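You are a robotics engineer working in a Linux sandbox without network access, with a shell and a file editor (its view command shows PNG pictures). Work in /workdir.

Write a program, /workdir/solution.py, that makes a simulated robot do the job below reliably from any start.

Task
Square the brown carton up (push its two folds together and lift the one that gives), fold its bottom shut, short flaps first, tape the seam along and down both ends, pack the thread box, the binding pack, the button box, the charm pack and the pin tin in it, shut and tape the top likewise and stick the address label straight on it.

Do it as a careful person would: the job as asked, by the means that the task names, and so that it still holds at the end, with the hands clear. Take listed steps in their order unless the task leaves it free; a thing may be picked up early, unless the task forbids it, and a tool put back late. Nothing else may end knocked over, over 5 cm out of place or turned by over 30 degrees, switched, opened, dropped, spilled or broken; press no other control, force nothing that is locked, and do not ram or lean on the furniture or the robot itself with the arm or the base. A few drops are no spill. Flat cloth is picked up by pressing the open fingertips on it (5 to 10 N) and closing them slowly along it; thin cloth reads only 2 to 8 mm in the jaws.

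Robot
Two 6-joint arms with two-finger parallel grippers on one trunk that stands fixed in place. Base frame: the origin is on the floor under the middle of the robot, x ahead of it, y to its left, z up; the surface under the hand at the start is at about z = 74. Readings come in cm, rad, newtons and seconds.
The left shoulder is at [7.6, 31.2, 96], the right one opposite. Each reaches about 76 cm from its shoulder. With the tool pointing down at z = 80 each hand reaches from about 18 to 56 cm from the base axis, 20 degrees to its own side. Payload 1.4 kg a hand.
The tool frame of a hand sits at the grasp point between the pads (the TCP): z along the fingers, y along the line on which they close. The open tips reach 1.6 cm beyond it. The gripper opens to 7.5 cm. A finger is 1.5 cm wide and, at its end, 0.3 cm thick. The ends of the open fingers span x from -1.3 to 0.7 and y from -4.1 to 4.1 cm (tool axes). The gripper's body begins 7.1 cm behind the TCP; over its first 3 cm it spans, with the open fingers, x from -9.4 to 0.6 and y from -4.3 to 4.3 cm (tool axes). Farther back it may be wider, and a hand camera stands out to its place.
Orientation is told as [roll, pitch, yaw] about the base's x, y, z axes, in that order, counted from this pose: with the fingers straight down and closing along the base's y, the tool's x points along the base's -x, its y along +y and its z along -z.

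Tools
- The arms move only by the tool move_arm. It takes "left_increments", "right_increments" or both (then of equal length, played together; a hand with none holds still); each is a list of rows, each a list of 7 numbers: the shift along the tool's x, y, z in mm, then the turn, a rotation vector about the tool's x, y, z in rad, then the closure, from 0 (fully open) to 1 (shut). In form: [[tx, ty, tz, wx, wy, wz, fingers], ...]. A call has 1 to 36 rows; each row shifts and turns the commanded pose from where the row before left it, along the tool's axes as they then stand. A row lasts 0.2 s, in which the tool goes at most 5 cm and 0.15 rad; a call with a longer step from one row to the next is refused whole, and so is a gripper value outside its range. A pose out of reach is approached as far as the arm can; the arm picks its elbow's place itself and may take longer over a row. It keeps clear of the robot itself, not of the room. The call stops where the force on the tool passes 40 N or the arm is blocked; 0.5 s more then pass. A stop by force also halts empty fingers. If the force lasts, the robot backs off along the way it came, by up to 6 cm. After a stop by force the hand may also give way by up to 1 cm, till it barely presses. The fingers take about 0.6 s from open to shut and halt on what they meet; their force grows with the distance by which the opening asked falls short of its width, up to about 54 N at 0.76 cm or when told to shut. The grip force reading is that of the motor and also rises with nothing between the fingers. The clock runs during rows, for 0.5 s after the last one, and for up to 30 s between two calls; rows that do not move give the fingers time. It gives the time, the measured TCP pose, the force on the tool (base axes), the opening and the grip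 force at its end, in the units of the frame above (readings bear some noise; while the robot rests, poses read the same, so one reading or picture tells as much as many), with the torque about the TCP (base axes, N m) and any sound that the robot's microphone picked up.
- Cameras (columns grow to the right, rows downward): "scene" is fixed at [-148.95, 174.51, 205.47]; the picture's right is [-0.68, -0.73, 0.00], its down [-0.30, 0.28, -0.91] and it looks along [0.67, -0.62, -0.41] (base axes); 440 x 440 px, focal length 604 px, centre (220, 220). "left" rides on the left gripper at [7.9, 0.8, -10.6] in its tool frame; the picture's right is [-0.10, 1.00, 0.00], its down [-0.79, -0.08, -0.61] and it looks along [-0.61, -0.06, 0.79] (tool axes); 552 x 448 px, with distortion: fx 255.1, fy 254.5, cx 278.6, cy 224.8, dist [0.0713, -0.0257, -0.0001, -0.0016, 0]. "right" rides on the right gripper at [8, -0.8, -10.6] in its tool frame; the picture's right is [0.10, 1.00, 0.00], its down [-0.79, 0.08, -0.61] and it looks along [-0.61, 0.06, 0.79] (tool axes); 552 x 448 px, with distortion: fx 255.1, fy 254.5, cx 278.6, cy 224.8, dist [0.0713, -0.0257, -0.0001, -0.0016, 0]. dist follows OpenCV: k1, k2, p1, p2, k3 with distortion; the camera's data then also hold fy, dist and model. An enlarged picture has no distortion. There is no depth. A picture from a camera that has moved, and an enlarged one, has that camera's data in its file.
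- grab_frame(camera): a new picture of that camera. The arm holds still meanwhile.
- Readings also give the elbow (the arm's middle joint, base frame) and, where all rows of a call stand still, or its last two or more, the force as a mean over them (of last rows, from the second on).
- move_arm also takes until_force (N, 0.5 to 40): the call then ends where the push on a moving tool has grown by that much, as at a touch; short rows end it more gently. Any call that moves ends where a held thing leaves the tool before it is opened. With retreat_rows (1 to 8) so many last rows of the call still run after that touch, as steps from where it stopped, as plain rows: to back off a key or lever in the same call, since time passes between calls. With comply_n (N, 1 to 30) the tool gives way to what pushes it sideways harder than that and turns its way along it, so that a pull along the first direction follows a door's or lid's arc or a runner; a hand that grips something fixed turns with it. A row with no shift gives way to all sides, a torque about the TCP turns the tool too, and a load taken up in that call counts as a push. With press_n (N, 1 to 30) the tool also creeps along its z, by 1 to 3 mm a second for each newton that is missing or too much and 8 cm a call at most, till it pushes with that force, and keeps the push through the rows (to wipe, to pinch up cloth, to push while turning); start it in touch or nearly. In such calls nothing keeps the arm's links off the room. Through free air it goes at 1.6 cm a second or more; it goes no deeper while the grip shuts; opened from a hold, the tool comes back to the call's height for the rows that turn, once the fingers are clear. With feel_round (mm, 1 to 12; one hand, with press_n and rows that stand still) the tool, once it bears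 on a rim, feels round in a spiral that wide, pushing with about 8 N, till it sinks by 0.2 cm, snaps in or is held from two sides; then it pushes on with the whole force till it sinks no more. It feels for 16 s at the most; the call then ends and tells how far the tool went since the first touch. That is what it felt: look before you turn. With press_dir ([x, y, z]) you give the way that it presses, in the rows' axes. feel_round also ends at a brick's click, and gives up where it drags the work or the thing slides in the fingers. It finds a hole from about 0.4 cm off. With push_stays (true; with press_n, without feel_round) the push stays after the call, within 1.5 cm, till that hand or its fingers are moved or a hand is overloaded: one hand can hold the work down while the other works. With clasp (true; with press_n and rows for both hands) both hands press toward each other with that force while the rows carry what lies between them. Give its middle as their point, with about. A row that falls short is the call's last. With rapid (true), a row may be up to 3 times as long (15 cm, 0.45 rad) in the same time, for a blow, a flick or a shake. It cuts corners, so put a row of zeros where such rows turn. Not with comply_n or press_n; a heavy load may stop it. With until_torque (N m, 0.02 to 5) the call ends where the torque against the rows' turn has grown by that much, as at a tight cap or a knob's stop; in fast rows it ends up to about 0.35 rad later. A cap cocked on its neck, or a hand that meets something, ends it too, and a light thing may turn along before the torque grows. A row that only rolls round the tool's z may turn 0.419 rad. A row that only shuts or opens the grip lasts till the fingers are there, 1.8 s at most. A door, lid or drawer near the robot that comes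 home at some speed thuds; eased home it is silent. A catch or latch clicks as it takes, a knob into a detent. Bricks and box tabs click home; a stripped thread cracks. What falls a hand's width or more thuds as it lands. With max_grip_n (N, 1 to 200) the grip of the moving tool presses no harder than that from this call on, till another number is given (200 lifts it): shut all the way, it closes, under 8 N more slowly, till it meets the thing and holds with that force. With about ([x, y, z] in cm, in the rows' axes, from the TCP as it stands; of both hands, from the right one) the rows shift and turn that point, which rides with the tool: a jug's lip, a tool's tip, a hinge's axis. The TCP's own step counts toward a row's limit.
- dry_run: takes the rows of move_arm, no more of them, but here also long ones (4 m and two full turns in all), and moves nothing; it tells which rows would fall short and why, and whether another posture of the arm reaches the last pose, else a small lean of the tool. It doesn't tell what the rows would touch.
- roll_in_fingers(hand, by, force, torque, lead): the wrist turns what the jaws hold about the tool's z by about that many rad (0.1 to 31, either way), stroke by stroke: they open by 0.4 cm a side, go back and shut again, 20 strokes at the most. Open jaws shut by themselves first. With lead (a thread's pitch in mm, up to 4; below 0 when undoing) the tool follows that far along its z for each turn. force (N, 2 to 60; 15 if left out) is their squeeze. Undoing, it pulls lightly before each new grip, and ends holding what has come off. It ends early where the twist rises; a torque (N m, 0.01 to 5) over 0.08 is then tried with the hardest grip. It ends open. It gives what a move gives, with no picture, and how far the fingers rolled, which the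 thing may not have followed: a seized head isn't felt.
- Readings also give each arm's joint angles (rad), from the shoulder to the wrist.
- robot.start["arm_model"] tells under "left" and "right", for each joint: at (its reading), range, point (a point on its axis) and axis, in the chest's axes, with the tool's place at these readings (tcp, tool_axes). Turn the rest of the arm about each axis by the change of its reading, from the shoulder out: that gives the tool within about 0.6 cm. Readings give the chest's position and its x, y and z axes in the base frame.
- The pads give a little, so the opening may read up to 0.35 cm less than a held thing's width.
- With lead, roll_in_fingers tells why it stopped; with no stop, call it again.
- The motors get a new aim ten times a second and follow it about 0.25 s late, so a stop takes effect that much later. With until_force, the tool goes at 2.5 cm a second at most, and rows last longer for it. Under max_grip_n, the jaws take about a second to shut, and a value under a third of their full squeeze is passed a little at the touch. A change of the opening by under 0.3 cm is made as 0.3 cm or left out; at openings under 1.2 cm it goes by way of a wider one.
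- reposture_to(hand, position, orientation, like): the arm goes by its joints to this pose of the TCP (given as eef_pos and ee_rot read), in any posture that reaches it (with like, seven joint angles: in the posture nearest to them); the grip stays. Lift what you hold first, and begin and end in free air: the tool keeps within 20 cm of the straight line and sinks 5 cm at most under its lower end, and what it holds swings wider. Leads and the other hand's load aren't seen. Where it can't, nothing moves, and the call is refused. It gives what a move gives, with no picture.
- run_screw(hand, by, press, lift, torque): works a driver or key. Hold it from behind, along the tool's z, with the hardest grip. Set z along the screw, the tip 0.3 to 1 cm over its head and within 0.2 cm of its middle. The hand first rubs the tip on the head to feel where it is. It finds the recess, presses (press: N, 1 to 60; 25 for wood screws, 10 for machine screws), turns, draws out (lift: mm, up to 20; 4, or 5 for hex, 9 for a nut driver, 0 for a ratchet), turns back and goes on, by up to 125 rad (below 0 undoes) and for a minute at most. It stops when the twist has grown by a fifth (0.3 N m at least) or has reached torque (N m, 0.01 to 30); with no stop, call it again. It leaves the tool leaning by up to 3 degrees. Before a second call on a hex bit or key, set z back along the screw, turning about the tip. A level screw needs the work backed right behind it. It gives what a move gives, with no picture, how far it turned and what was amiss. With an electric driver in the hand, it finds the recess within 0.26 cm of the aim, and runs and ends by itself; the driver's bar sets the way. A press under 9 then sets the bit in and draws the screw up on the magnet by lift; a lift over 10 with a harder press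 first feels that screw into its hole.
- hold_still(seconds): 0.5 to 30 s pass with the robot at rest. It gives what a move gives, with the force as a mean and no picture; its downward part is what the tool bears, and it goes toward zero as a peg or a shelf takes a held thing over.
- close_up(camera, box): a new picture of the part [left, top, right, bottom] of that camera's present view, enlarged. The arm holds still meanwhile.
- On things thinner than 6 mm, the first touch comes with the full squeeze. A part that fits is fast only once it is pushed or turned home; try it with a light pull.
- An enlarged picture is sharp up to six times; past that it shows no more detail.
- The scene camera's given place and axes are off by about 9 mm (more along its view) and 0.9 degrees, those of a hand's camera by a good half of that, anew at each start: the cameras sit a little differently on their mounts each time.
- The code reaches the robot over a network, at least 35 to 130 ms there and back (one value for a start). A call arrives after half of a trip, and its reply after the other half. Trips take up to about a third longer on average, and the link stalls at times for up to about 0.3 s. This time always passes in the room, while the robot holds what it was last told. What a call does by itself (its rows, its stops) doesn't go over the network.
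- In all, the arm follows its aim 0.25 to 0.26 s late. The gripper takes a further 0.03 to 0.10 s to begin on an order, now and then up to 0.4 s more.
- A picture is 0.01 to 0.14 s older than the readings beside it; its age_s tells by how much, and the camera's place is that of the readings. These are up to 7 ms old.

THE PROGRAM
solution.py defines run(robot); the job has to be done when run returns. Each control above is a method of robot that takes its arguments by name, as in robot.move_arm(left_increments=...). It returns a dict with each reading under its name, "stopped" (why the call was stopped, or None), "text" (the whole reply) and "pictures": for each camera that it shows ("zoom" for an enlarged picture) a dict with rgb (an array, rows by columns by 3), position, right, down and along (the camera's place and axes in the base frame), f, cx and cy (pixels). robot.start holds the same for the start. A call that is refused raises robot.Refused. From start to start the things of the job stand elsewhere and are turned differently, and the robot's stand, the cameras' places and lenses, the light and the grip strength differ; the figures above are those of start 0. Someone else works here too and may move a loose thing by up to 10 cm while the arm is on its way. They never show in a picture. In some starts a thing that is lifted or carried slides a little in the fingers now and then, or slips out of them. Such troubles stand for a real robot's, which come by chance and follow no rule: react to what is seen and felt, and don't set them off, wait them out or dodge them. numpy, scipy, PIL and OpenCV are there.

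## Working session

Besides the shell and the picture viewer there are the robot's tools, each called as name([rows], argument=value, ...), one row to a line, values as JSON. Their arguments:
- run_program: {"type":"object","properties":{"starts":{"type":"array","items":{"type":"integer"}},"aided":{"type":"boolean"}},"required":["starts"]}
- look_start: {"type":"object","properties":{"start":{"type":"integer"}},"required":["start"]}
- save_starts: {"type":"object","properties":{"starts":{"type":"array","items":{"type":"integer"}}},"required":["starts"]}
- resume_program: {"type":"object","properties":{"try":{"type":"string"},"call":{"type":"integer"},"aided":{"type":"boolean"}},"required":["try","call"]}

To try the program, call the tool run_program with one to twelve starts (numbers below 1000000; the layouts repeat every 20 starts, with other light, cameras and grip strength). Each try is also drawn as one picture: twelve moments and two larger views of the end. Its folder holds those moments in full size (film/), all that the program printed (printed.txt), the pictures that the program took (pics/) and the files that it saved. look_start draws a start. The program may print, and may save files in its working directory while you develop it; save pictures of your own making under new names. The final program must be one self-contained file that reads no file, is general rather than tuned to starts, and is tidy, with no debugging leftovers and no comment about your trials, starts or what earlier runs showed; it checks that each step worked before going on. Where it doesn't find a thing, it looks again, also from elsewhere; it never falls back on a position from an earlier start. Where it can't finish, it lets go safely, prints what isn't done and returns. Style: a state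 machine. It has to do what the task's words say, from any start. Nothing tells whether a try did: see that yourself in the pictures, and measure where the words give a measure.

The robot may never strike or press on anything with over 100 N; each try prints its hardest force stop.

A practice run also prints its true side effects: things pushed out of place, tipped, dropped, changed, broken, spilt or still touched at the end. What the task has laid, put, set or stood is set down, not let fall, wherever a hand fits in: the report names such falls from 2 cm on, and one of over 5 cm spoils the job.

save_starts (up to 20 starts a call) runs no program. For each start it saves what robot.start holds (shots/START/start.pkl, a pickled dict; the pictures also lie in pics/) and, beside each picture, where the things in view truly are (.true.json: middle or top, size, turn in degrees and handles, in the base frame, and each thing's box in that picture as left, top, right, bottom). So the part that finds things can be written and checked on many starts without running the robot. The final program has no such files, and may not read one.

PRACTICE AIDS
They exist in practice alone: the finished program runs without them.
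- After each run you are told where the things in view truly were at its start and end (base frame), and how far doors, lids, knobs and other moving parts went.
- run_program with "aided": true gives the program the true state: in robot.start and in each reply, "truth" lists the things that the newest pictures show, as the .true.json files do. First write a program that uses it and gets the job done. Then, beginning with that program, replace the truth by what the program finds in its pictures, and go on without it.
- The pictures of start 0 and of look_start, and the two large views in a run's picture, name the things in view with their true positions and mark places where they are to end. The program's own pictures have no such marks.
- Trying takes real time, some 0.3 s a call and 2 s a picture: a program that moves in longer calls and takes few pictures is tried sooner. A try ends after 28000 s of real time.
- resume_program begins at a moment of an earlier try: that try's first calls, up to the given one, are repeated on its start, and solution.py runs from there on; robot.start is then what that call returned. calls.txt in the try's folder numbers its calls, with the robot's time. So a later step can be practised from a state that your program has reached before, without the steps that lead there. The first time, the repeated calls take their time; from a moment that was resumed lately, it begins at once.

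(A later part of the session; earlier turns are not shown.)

View /workdir/runs/084_start66/film.png

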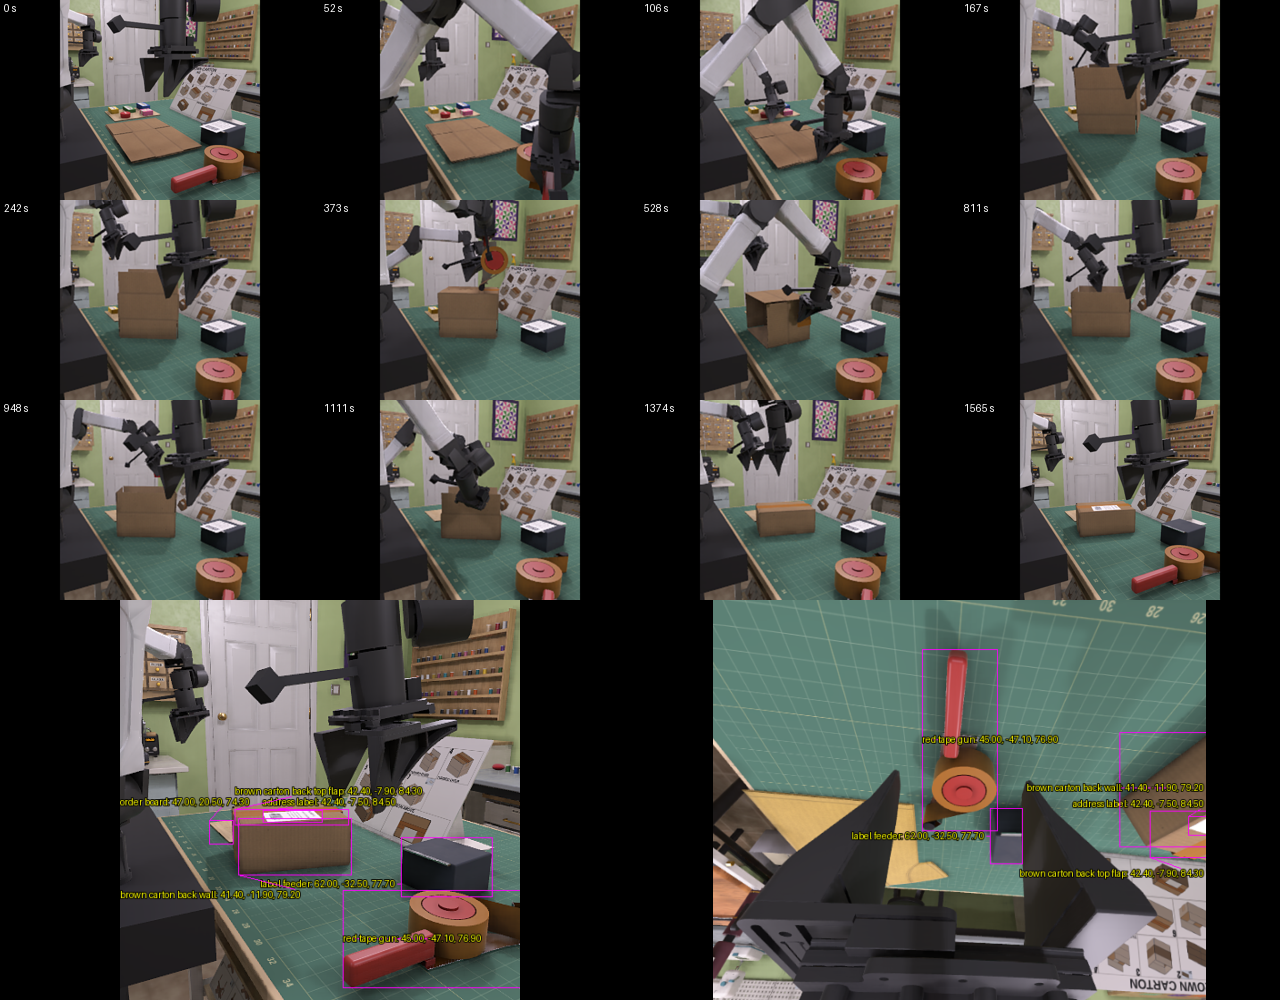

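```bash
cd /workdir && wc -l src/*.py && cat src/64_pack.py
```

```text
   114 src/10_base.py
   170 src/20_arm.py
    68 src/25_space.py
   288 src/30_view.py
   261 src/40_rig.py
    59 src/50_carton.py
   269 src/55_sight.py
   301 src/60_fold.py
   222 src/62_gun.py
   144 src/64_pack.py
    76 src/66_label.py
   415 src/90_job.py
  2387 total


# ---------------------------------------------------------------- packing

FLOOR = TABLE + 2 * CARD
OVER_GOODS = 4.8   # height over the floor at which the fingertips clear what is packed
RELEASE_ROLL = 14.0
BOARD_THICKNESS = 0.6
BOARD = Thing("order board", level=TABLE + BOARD_THICKNESS / 2, turns=2,   # on which the goods lie
              colours={"wood": 1.0, "card": 0.3, "white": 0.7, "yellow": 0.5, "red": 0.5, "pink": 0.5, "blue": 0.5,
                       "green": 0.5},
              shape=[block(np.eye(4), (20, 26, BOARD_THICKNESS))])


def pitch_at(along):
    """The lean with which the hand fits between the short flaps while its fingertips are low down at a place."""
    return np.interp(along, (-8.2, -7.2, -6.45, -5.2, -3.75), (42, 37, 33, 25, 16))


class Good(Thing):
    """One of the things to pack."""

    def __init__(self, name, colours, size, turns, slot, ahead, rear=-np.inf):
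        shape = [block(np.eye(4), size, sides=max(turns, 4))]
        super().__init__(name, {**colours, "white": 0.75}, shape, TABLE + size[2] / 2, turns, size[1])
        self.size = size
        self.slot = slot      # where it is set down: x and y in the carton's frame, and height over its floor
        self.ahead = ahead    # how far from its middle the fingertips take it
        self.rear = rear      # how far back it may reach without being in the way
        pitch = pitch_at(slot[0] - ahead)
        self.tips = 0.45 * (1 + np.sin(np.radians(pitch)))   # height of the fingertips over its foot
        self.grip = tool_at((ahead, 0, self.tips - size[2] / 2), hand_axes(0, pitch, 0), FINGERTIP)
        self.spheres = np.array([(*((np.array(size) / 2 - 1) * (a, b, -1)), 1) for a in (-1, 0, 1) for b in (-1, 1)])


GOODS = (Good("thread box", {"blue": 1}, (9.2, 5.0, 3.1), 2, (-0.2, 3.5, 0), 3.6, -3.5),
         Good("binding pack", {"green": 1, "light green": 1}, (9.5, 4.5, 2.0), 2, (0.0, -3.4, 0), 3.8, -3.5),
         Good("button box", {"yellow": 1}, (6.8, 4.2, 2.6), 2, (-7.4, -3.4, 0), -0.9),
         Good("charm pack", {"pink": 1, "red": 0.6, "yellow": 0.5}, (5.6, 5.6, 2.4), 4, (-1.2, -3.1, 2.0), 2.2),
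         Good("pin tin", {"red": 1, "pink": 0.8}, (5.4, 5.4, 2.3), 24, (-7.2, 3.2, 0), -0.3))
INSIDE_LOOK = pose((3.4, 1.2, 12), hand_axes(220, 8, -10))   # in the carton's frame
ENTRY = ((22, 40, -5, 0), (18.5, 34, -5.3, 0), (12.5, 28, -6, 0), (10, 27, -5.9, 0), (7.5, 27, -5.5, 0.3))


def best_grasp(rig, good, frame):
    """The waypoint that takes a thing with most room to spare."""
    hand, options = rig.left, []
    for spin, lean in product(np.arange(good.turns) * 360 / good.turns, (0, 8, -8, 16, -16)):
        tool = frame @ pose(axes=about(Z, spin) @ about(X, lean)) @ good.grip
        tool = shifted(tool, 2.4 * abs(np.sin(np.radians(lean))) * Z)
        reach = min(hand.solve(shifted(tool, rise * Z))[1] for rise in (0, 7))
        for opening in (JAW, good.width + 1.2) if reach > 0.03 else ():
            room = rig.clearance(hand, shifted(tool, 0.8 * Z), opening, skip=(good.name, BOARD.name), alone=True)
            merit = min(room, 0.8) + 4 * min(reach, 0.25) - 0.03 * abs(lean) - 0.002 * abs(wrap(heading(tool) - 90))
            if room > -0.3:
                options.append((merit + 0.4 * (opening == JAW), Way(tool, opening)))
    if not options:
        raise Trouble("the hand cannot get at the " + good.name)
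    return max(options, key=lambda option: option[0])[1]


def take_good(rig, good, grasp):
    hand = rig.left
    rig.go({hand: Way(shifted(grasp.tool, 5 * Z), grasp.opening)})
    rig.insist([{hand: grasp}], most=3, speed=7, rest=1)
    note("grasp", hand.miss(), hand.push)
    if hand.miss()[2] < -0.9:
        raise Trouble("a finger landed on the " + good.name)
    rig.seize(hand, good, 30)
    hand.hold(good, good.grip, carried(inverse(good.grip), good.spheres))
    rig.lift(hand)


def within(carton, good, height, pitch, along, aside, opening=None):
    """A waypoint with the fingertips so high over the carton's floor, a share of the way aside to a thing's slot."""
    axes = carton.frame[:3, :3] @ about(X, RELEASE_ROLL * np.sign(good.slot[1]) * aside) @ hand_axes(180, pitch, 0)
    point = along, aside * good.slot[1], FLOOR - carton.frame[2, 3] + height
    return touch(carton.frame, point, axes, opening=opening)


def crossing(carton, good):
    """Tool poses beside the carton and over it, so high that a thing clears the flaps even if it swings down."""
    rise = max(good.size[0] / 2 + abs(good.ahead) - 2.5, 0)
    over = within(carton, good, ENTRY[0][0] + rise, ENTRY[0][1] + 2 * rise, *ENTRY[0][2:]).tool
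    return [shifted(over, -15 * carton.frame[:3, 1]), over]


def draw_out(rig, carton, good):
    """Lifts the left hand clear of the goods, and threads it out from there."""
    hand = rig.left
    height = apply(hand.goal, FINGERTIP)[2] - FLOOR
    ways = [within(carton, good, *step, None if hand.holding or step is ENTRY[-1] else 3.5)
            for step in ENTRY[::-1] if step[0] > height + 0.5]
    ways += crossing(carton, good)[::-1] if hand.holding else []
    rig.move({hand: [shifted(hand.goal, max(OVER_GOODS - height, 0) * Z)] + ways}, speed=10, spin=25, max_grip_n=30)


def put_good(rig, good, carton):
    """Threads a thing in between the flaps and, unless it has swung down in the fingers, sets it in its slot.

    A long one first touches down short of the edge of the inner flap, which turns it level if it droops a little.
    """
    def low(rise, back):
        along = good.slot[0] - good.ahead - back
        rests = good.slot[2] + good.tips + good.width / 2 * np.sin(np.radians(RELEASE_ROLL))
        return within(carton, good, rests + rise, pitch_at(along), along, 1)

    hand, entry = rig.left, [within(carton, good, *step) for step in ENTRY]
    beside, over = crossing(carton, good)
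    rig.go({hand: beside})
    rig.move({hand: [over] + entry[:3]}, speed=12, spin=30)
    slide = good.in_hand(rig.look(hand), good.grip)
    if abs(slide[3]) > 25:
        hand.allow_for_slide(slid(good.grip, slide))
        raise Trouble("the %s has swung down in the fingers" % good.name)
    steps = ((3.6, 1.6), (0.9, 1.6), (1.5, 0), (0, 0)) if good.ahead > 3 else ((3.6 - good.slot[2], 0), (0, 0))
    rig.move({hand: entry[3:] + [low(*steps[0])]}, speed=8, spin=25, rest=1)
    rig.move({hand: [low(*step) for step in steps[1:]]}, speed=4, spin=25, rest=2, max_grip_n=10)
    note("down", hand.miss(), hand.opening)
    hand.hold(None)
    rig.grip({hand: good.width + 0.9})
    draw_out(rig, carton, good)


def shove_good(rig, good, carton):
    """Pushes a long thing on from behind, which makes room for a short one."""
    def behind(rise, along, aside=1.0):
        return within(carton, good, good.size[2] - 1.2 + rise, pitch_at(along), along, aside)

    hand, entry = rig.left, [within(carton, good, *step, 2) for step in ENTRY]
    rig.go({hand: entry[0]})
    rig.move({hand: entry[1:] + [behind(2.8, -6, 0.9), behind(2.4, -8, 0.9)]}, speed=8, spin=25, rest=1)
    rig.move({hand: behind(0, -8)}, speed=5)
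    rig.move({hand: [behind(0, -6), behind(0, -3.8)]}, speed=4, rest=1)
    draw_out(rig, carton, good)


def patch_inside(view, good, carton):
    """The places (x, y in the carton's frame, 16 to a square cm) where a view shows a thing's colour in the carton."""
    level = FLOOR - carton.frame[2, 3] + good.slot[2] + good.size[2]
    places = np.array(list(product(np.arange(-11, 11.1, 0.25), np.arange(-7.5, 7.6, 0.25), [level])))
    points = apply(carton.frame, places)
    votes = Sight([view], dict([*good.colours.items()][:1])).votes(points)[0]
    return places[(votes > 0) & ~hidden(view.eye, points, carton.blocks()), :2]
```

```bash
cd /workdir && cat src/90_job.py
```

```text
# ---------------------------------------------------------------- the job

SURVEY = ((33, 28, 96, 0, 0, 0), (38, 16, 92, -45, 5, 10), (46, 22, 93, -70, 15, -10), (45, 36, 89, -10, 5, -20),
          (36, 42, 88, 50, 15, 10), (30, 32, 90, 60, 25, -20), (34, 46, 92, 10, 0, -10), (42, 48, 90, -20, 10, 0),
          (32, 20, 95, 10, 0, -10))  # of the left hand: place, lean
LOOKS = ((0, 0, 0 * X), (8, 30, 0 * X), (8, -30, -8 * X), (10, 0, 12 * Y), (10, 0, -12 * Y))  # farther, swung, shifted
PARTS = ("square the carton", "shut and tape its bottom", "pack it", "shut and tape its top", "stick the label on")
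SQUARING, BOTTOM, PACKING, TOP, LABELLING, FINISHED = range(6)
MISHAPS = (Trouble, ValueError, cv2.error)   # the last two come from a fit that has nothing to work on
MOST_VISITS = {"inspect": 40, "recover": 12, "pack": 10}   # of a state, for one part of the job; 6 for the others


class Job:
    """The state machine. Each state is a method that does one step and returns the next state."""

    def __init__(self, robot):
        self.rig = Rig(robot)
        self.part = SQUARING
        self.carton = self.gun_home = self.swing = None
        self.places = {}               # the frame of each thing, as last seen
        self.goods = list(GOODS)       # those still to be packed
        self.stowed = False            # the hand has let go of the first of them in the carton
        self.patch_before = 0          # how much of its colour showed in the carton without it
        self.strips = []               # for each strip on the present seam, whether it sounded whole
        self.surveyed = []
        self.visits = Counter()

    def run(self):
        state = self.survey
        while state is not None:
            self.visits[self.key(state)] += 1
            note("STATE", *self.key(state), self.visits[self.key(state)])
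            if self.visits[self.key(state)] > MOST_VISITS.get(state.__name__, 6):
                return self.give_up()
            try:
                state = state()
            except MISHAPS as trouble:
                print("Trouble in %s: %s." % (state.__name__, trouble))
                state = self.recover

    def key(self, state):
        """Visits to a state are counted anew for each part of the job and each thing to pack."""
        return self.part, len(self.goods), state.__name__

    def give_up(self):
        """Lets go of what the hands hold, tidies up as far as it can, and tells what is not done."""
        for step in (self.free_hands, self.return_gun, self.rest):
            try:
                step()
            except MISHAPS as trouble:
                print("Trouble in %s: %s." % (step.__name__, trouble))
        print("Not done: %s." % "; ".join(PARTS[self.part:] + ("put the gun back",) * self.gun_is_out()))

    # ------------------------------------------------------------ looking

    def look_at(self, arm, point, distance, swing=0.0):
        """A picture from above a point."""
        offset = point - arm.base
        yaw = np.degrees(np.arctan2(offset[1], offset[0])) + swing
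        for more, aside, pitch in product((0, 5, 10), (0, 25, -25), (5, 20, 35)):
            tool = tool_at(point, hand_axes(yaw + aside, pitch, 0), (1, 0, distance + more))
            if arm.solve(tool)[1] > 0.12 and self.rig.clearance(arm, tool, JAW) > 1.5:
                self.rig.go({arm: Way(tool, JAW)})
                break
        return self.rig.look(arm)

    def find(self, thing, views, centre=(0, 0), reach=np.inf):
        """Notes where a thing lies, if the views show it."""
        frame = thing.find(views, centre, reach, ground=BOARD_THICKNESS if thing in GOODS else 0.0)
        if frame is not None and thing in GOODS and hidden(frame[:3, 3], frame[None, :3, 3] - 9 * Z,
                                                           self.rig.things[BOARD.name]).sum() == 0:
            frame = thing.find(views, frame[:3, 3], 2)
        if frame is None and thing is GUN and len(views) > 2:
            frame = OVERTURNED_GUN.find(views, centre, reach)
            frame = None if frame is None else frame @ pose(axes=about(X, 180))
        if frame is not None:
            self.put(thing, frame)
        return frame is not None

    def put(self, thing, frame):
        if thing is LABEL and frame[0, 0] < 0:
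            frame = frame @ pose(axes=about(Z, 180))
        self.places[thing.name] = frame
        self.rig.things[thing.name] = thing.cover(frame)

    def search(self, thing, arm, distance=15):
        """Looks for a thing where it was, then from higher up and from elsewhere."""
        point, views = self.places[thing.name][:3, 3], []
        inward = unit((arm.base - point) * (1, 1, 0))
        nearest = np.max((outline(thing.blocks(self.places[thing.name])) - point) @ inward)
        aim = point + inward * max(nearest - 7, 0)   # the camera sees little of what lies on the robot's side
        for more, swing, shift in LOOKS:
            views.append(self.look_at(arm, aim + shift, distance + more, swing))
            if self.find(thing, views[-1:], point, 14) or len(views) > 2 and self.find(thing, views):
                return True
        return False

    def seek(self, thing, arm, distance=15):
        if not self.search(thing, arm, distance):
            raise Trouble("the %s is nowhere to be seen" % thing.name)
        return self.places[thing.name]

    def expect(self, carton):
        self.carton = carton
        self.rig.things["carton"] = carton.blocks()

    def likely_cartons(self):
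        """What a step that went wrong in this part of the job may have left."""
        if self.part <= BOTTOM:
            lying = [Carton(FLAT_PLACE, True, FLAT_SHEAR)] + [Carton(LYING_PLACE, True, shear) for shear in (0, 25, 50)]
            return lying + [Carton(SHORTS_PLACE, False, flaps=flaps) for flaps in (OPEN, FOLDED, SHUT)]
        if self.part == PACKING:
            return [Carton(TAPING_PLACE, False, flaps=SHUT), Carton(LYING_PLACE, True, under=SHUT),
                    Carton(PACKING_PLACE, False, under=SHUT)]
        return [Carton(TAPING_PLACE, False, flaps=flaps, under=SHUT) for flaps in (OPEN, FOLDED, SHUT)]

    def overview(self, arm, height):
        """A waypoint from which a hand's camera sees the carton."""
        axes = hand_axes(-52 * arm.side, 25, 0)
        tools = [pose((33, self.carton.place[1] + aside * arm.side, TABLE + height + rise), axes)
                 for rise, aside in product((0, 3, 6), (15.5, 20, 25))]
        return Way(max(tools, key=lambda tool: min(self.rig.clearance(arm, tool, JAW, alone=True), 0.5)), JAW)

    def observe(self, height=27):
        """Finds the carton's place and shape, if need be with a second look from higher up; returns the views."""
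        rig, views = self.rig, []
        if self.carton.depth > 10 and not self.carton.lying:
            height = 32
        for rise in (0, 4):
            rig.go({arm: self.overview(arm, height + rise) for arm in rig.arms})
            views += [rig.look(arm) for arm in rig.arms]
            sight = Sight(views, BROWN)
            fits = [fit_carton(sight, self.carton, 12, 32)]
            if fits[0][1] < 0.8:
                fits += [fit_carton(sight, guess, 14, 60) for guess in self.likely_cartons()]
            carton, share = max(fits, key=lambda fit: fit[1])
            if share > 0.7:
                self.expect(carton)
                return views
        raise Trouble("the carton does not look as it should")

    # ------------------------------------------------------------ states that look and decide

    def survey(self):
        """Takes pictures of the whole table, calibrates the arms by the mat's grid, and finds all things."""
        rig, views = self.rig, []
        shift = np.array([0, 0, 1.5]) * (self.visits[self.key(self.survey)] - 1)
        for x, y, z, yaw, pitch, roll in SURVEY:
            rig.move({rig.left: pose((x, y, z) + shift, hand_axes(yaw, pitch, roll)),
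                      rig.right: pose((x, -8 - y, z) + shift, hand_axes(-yaw, pitch, -roll))}, speed=22, spin=40)
            views += [rig.look(arm) for arm in rig.arms]
        self.surveyed += views
        settled = rig.calibration.settle(self.surveyed)
        for arm in rig.arms:
            arm.goal = arm.now()
        if not settled:
            raise Trouble("the mat's grid does not show clearly")
        carton, share = fit_carton(Sight(views, BROWN), Carton(FLAT_PLACE, True, FLAT_SHEAR), 14, 48)
        if share < 0.7 or not all(self.find(thing, views) for thing in (GUN, LABEL, BOARD)):
            raise Trouble("not all things show")
        board = self.places[BOARD.name][:3, 3]
        if not all(self.find(good, views, board, 19) or self.find(good, views) for good in GOODS):
            raise Trouble("not all goods show")
        self.expect(carton)
        return self.park_gun

    def inspect(self):
        """Looks at the carton and picks the step that it needs next."""
        self.observe()
        carton = self.carton
        if self.part == FINISHED:
            return self.return_gun
        if carton.lying:
            if self.part == SQUARING and carton.shear > 60 and not carton.near(FLAT_PLACE, 1.5, 4):
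                return self.align
            if carton.shear > 12 and self.part <= BOTTOM:
                return self.square
            self.part = max(self.part, BOTTOM)
            return self.stand if carton.near(LYING_PLACE, 3, 8) else self.slide
        if self.part == PACKING:
            if carton.depth > 10:
                return self.turn_over
            if not carton.near(PACKING_PLACE, 1.3, 5):
                return self.move_carton
            return self.pack if self.goods[0].name in self.rig.things else self.look_in
        if self.part == LABELLING:
            return self.stick_label if carton.near(LABEL_PLACE, 2.5, 8) else self.align
        if not carton.near(self.station(), *((1.1, 2.8) if max(carton.flaps[2:]) < 15 else (1.7, 3.8))):
            return self.move_carton
        if self.shorts_open():
            return self.fold_short
        return self.fold_long if min(carton.flaps[2:]) < 38 else self.tape

    def shorts_open(self):
        """Whether the short flaps would jam the long ones; after some tries the long ones are folded all the same."""
        least = 79 if self.visits[self.key(self.fold_short)] < 3 else 60
        return min(self.carton.flaps[:2]) < least and max(self.carton.flaps[2:]) < 15

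    def station(self):
        """Where the standing carton has to be for its next step."""
        if self.part == PACKING:
            return PACKING_PLACE
        return SHORTS_PLACE if self.part == BOTTOM and self.shorts_open() else TAPING_PLACE

    def check_tape(self):
        """A strip has to look whole and, unless it lies on another, to have sounded so; else one more is laid."""
        views, swings = self.observe(), [0, -35]
        while not (shows := tape_shows(views, self.carton)) and swings:   # glare may hide a part of it
            views.append(self.look_at(self.rig.left, apply(self.carton.frame, (6, 0, LID)), 11, swings.pop(0)))
        if shows and (self.strips[0] or len(self.strips) > 1):
            self.part, self.strips = self.part + 1, []
        else:
            print("The strip of tape is not whole.")
        return self.inspect

    def look_in(self):
        """A thing that lies in the next one's way is pushed on; one that does not show is sought and packed again."""
        rig, good = self.rig, self.goods[0]
        rig.go({rig.left: Way(self.carton.frame @ INSIDE_LOOK, JAW)})
        view = rig.look(rig.left)
        patch = patch_inside(view, good, self.carton)
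        note("   patch", good.name, len(patch) / 16, self.patch_before / 16, len(patch) and np.percentile(patch[:, 0], 3))
        if len(patch) < self.patch_before + 45:
            if self.search(good, rig.left) and not self.carton.holds(self.places[good.name][:3, 3]):
                self.stowed = False
                return self.pack
            if not self.stowed:
                raise Trouble("the %s is nowhere to be seen" % good.name)
        elif np.percentile(patch[:, 0], 3) < good.rear and self.visits[self.key(self.shove)] < 3:
            return self.shove
        rig.things.pop(good.name, None)
        self.goods, self.stowed = self.goods[1:], False
        if self.goods:
            self.patch_before = len(patch_inside(view, self.goods[0], self.carton))
            return self.pack
        self.part = TOP
        return self.inspect

    def check_label(self):
        views = self.observe()
        wanted = self.carton.frame @ LABEL_ON_CARTON
        for distance in (None, 14, 20):
            if distance:
                views = [self.look_at(self.rig.right, wanted[:3, 3], distance)]
            frame = LABEL.find(views, wanted[:3, 3], 6, ground=wanted[2, 3] - LABEL.level)
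            if frame is not None:
                askew = wrap(heading(frame) - heading(wanted), 180)
                if abs(askew) > 5:
                    print("Not done well: the label lies %.0f degrees askew." % abs(askew))
                self.part = FINISHED
                return self.return_gun
        raise Trouble("the label is not on the carton")

    # ------------------------------------------------------------ states that handle the carton

    def align(self):
        self.expect(drag(self.rig, self.carton, FLAT_PLACE if self.carton.lying else LABEL_PLACE))
        return self.inspect

    def square(self):
        self.expect(square_up(self.rig, self.carton))
        return self.inspect

    def slide(self):
        self.expect(slide(self.rig, self.carton, LYING_PLACE))
        return self.inspect

    def stand(self):
        self.expect(stand_up(self.rig, self.carton, self.station()))
        return self.inspect

    def move_carton(self):
        self.expect((shift if max(self.carton.flaps[2:]) < 15 else drag)(self.rig, self.carton, self.station()))
        return self.inspect

    def fold_short(self):
        self.expect(fold_short_flaps(self.rig, self.carton))
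        return self.inspect

    def fold_long(self):
        for arm, flap in zip(self.rig.arms, (3, 2)):
            if self.carton.flaps[flap] < 38:
                self.expect(fold_long_flap(self.rig, self.carton, arm))
        return self.inspect

    def turn_over(self):
        self.expect(lay_over(self.rig, self.carton))
        return self.inspect

    # ------------------------------------------------------------ states that handle the other things

    def lay(self, arm, frame):
        thing = arm.holding
        self.rig.set_down(arm, frame)
        self.put(thing, frame)

    def gun_is_out(self):
        distance, angle = (0, 0) if self.gun_home is None else gap(self.places[GUN.name], self.gun_home)
        return bool(distance > 2 or angle > 0.15)

    def carry_gun(self, frame, place):
        rig = self.rig
        if frame[2, 2] < 0:
            place = self.places[GUN.name] = hang_gun(rig, frame)
        else:
            grip_gun(rig, frame, max((FOREHAND, BACKHAND), key=lambda grip: min(
                gun_room(rig, frame, grip), gun_room(rig, place, grip), 0.2)))
            rig.lift(rig.right)
        self.lay(rig.right, place)

    def park_gun(self):
        """Lays the gun where the grip for taping reaches it."""
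        frame = self.seek(GUN, self.rig.right)
        if self.gun_home is None:
            self.gun_home = frame
        self.carry_gun(frame, GUN_PARK)
        return self.inspect

    def tape(self):
        rig, shut = self.rig, self.carton.but(flaps=SHUT)
        frame = self.seek(GUN, rig.right)
        if gun_room(rig, frame, BACKHAND) < 0:
            return self.park_gun
        grip_gun(rig, frame, BACKHAND)
        taping = Taping(rig, self.carton)
        rig.lift(rig.right)
        taping.shut_flaps()
        rig.things["carton"] = shut.blocks()
        taping.far_half()
        taping.near_half()
        taping.cut()
        note("whole", taping.whole)
        self.strips.append(taping.whole)
        self.expect(shut)
        rig.go({rig.left: rest_pose(rig.left)})
        self.lay(rig.right, GUN_PARK)
        return self.check_tape

    def pack(self):
        """Looks at the next thing from right above it, till it lies still there, and puts it in the carton."""
        rig, hand, good = self.rig, self.rig.left, self.goods[0]
        rig.go({rig.right: rest_pose(rig.right)})
        view = self.look_at(hand, np.mean([self.places[other.name][:3, 3] for other in self.goods], 0), 24)
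        for other in self.goods:
            self.find(other, [view], self.places[other.name][:3, 3], 12)
        for _ in range(4):
            known = self.places[good.name]
            rig.go({hand: Way(shifted(best_grasp(rig, good, known).tool, 7 * Z), JAW)})
            if not self.find(good, [rig.look(hand)], known[:3, 3], 12):
                self.seek(good, hand)
            elif gap(known, self.places[good.name])[0] < 0.6:
                break
        grasp = best_grasp(rig, good, self.places[good.name])
        self.places[good.name] = grasp.tool @ inverse(good.grip)
        take_good(rig, good, grasp)
        put_good(rig, good, self.carton)
        self.stowed = True
        return self.inspect

    def shove(self):
        shove_good(self.rig, self.goods[0], self.carton)
        return self.inspect

    def stick_label(self):
        rig, frame = self.rig, self.carton.frame @ LABEL_ON_CARTON
        rig.go({rig.left: rest_pose(rig.left)})
        if rig.right.holding is None:
            self.swing = take_label(rig, self.seek(LABEL, rig.right, 13))
        lay_label(rig, frame, self.swing)
        press_label(rig, frame)
        return self.check_label

    def return_gun(self):
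        """Puts the gun back where it was kept, unless a look shows it there."""
        if self.gun_home is not None:
            frame = self.seek(GUN, self.rig.right)
            if self.gun_is_out():
                self.carry_gun(frame, self.gun_home if gun_room(self.rig, frame, FOREHAND) > 0 else GUN_PARK)
                return self.return_gun
        return self.rest

    def rest(self):
        self.rig.go({arm: Way(rest_pose(arm), JAW) for arm in self.rig.arms})

    # ------------------------------------------------------------ after trouble

    def free_hands(self, kept=None):
        """Draws both hands back, and puts back what they carry unless it is to be kept.

        The right hand goes first, so that a begun strip of tape tears while the left one still holds the carton.
        """
        for arm in self.rig.arms[::-1]:
            inside = self.part == PACKING and self.carton.holds(apply(arm.now(), FINGERTIP))
            if arm.has_lost():
                self.places[arm.holding.name], self.stowed = flat_pose(*arm.now()[:2, 3], arm.holding.level, 0), inside
            if arm.has_lost() or arm.holding is None:
                arm.hold(None)
            if inside:
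                draw_out(self.rig, self.carton, self.goods[0])
            self.rig.back_off(arm)
            if arm.holding not in (None, kept):
                self.lay(arm, self.places[arm.holding.name])

    def recover(self):
        self.free_hands(kept=LABEL)
        if self.carton is None:
            return self.survey
        self.observe(32)
        return self.check_tape if self.visits[self.key(self.check_tape)] < len(self.strips) else self.inspect


def run(robot):
    Job(robot).run()
```

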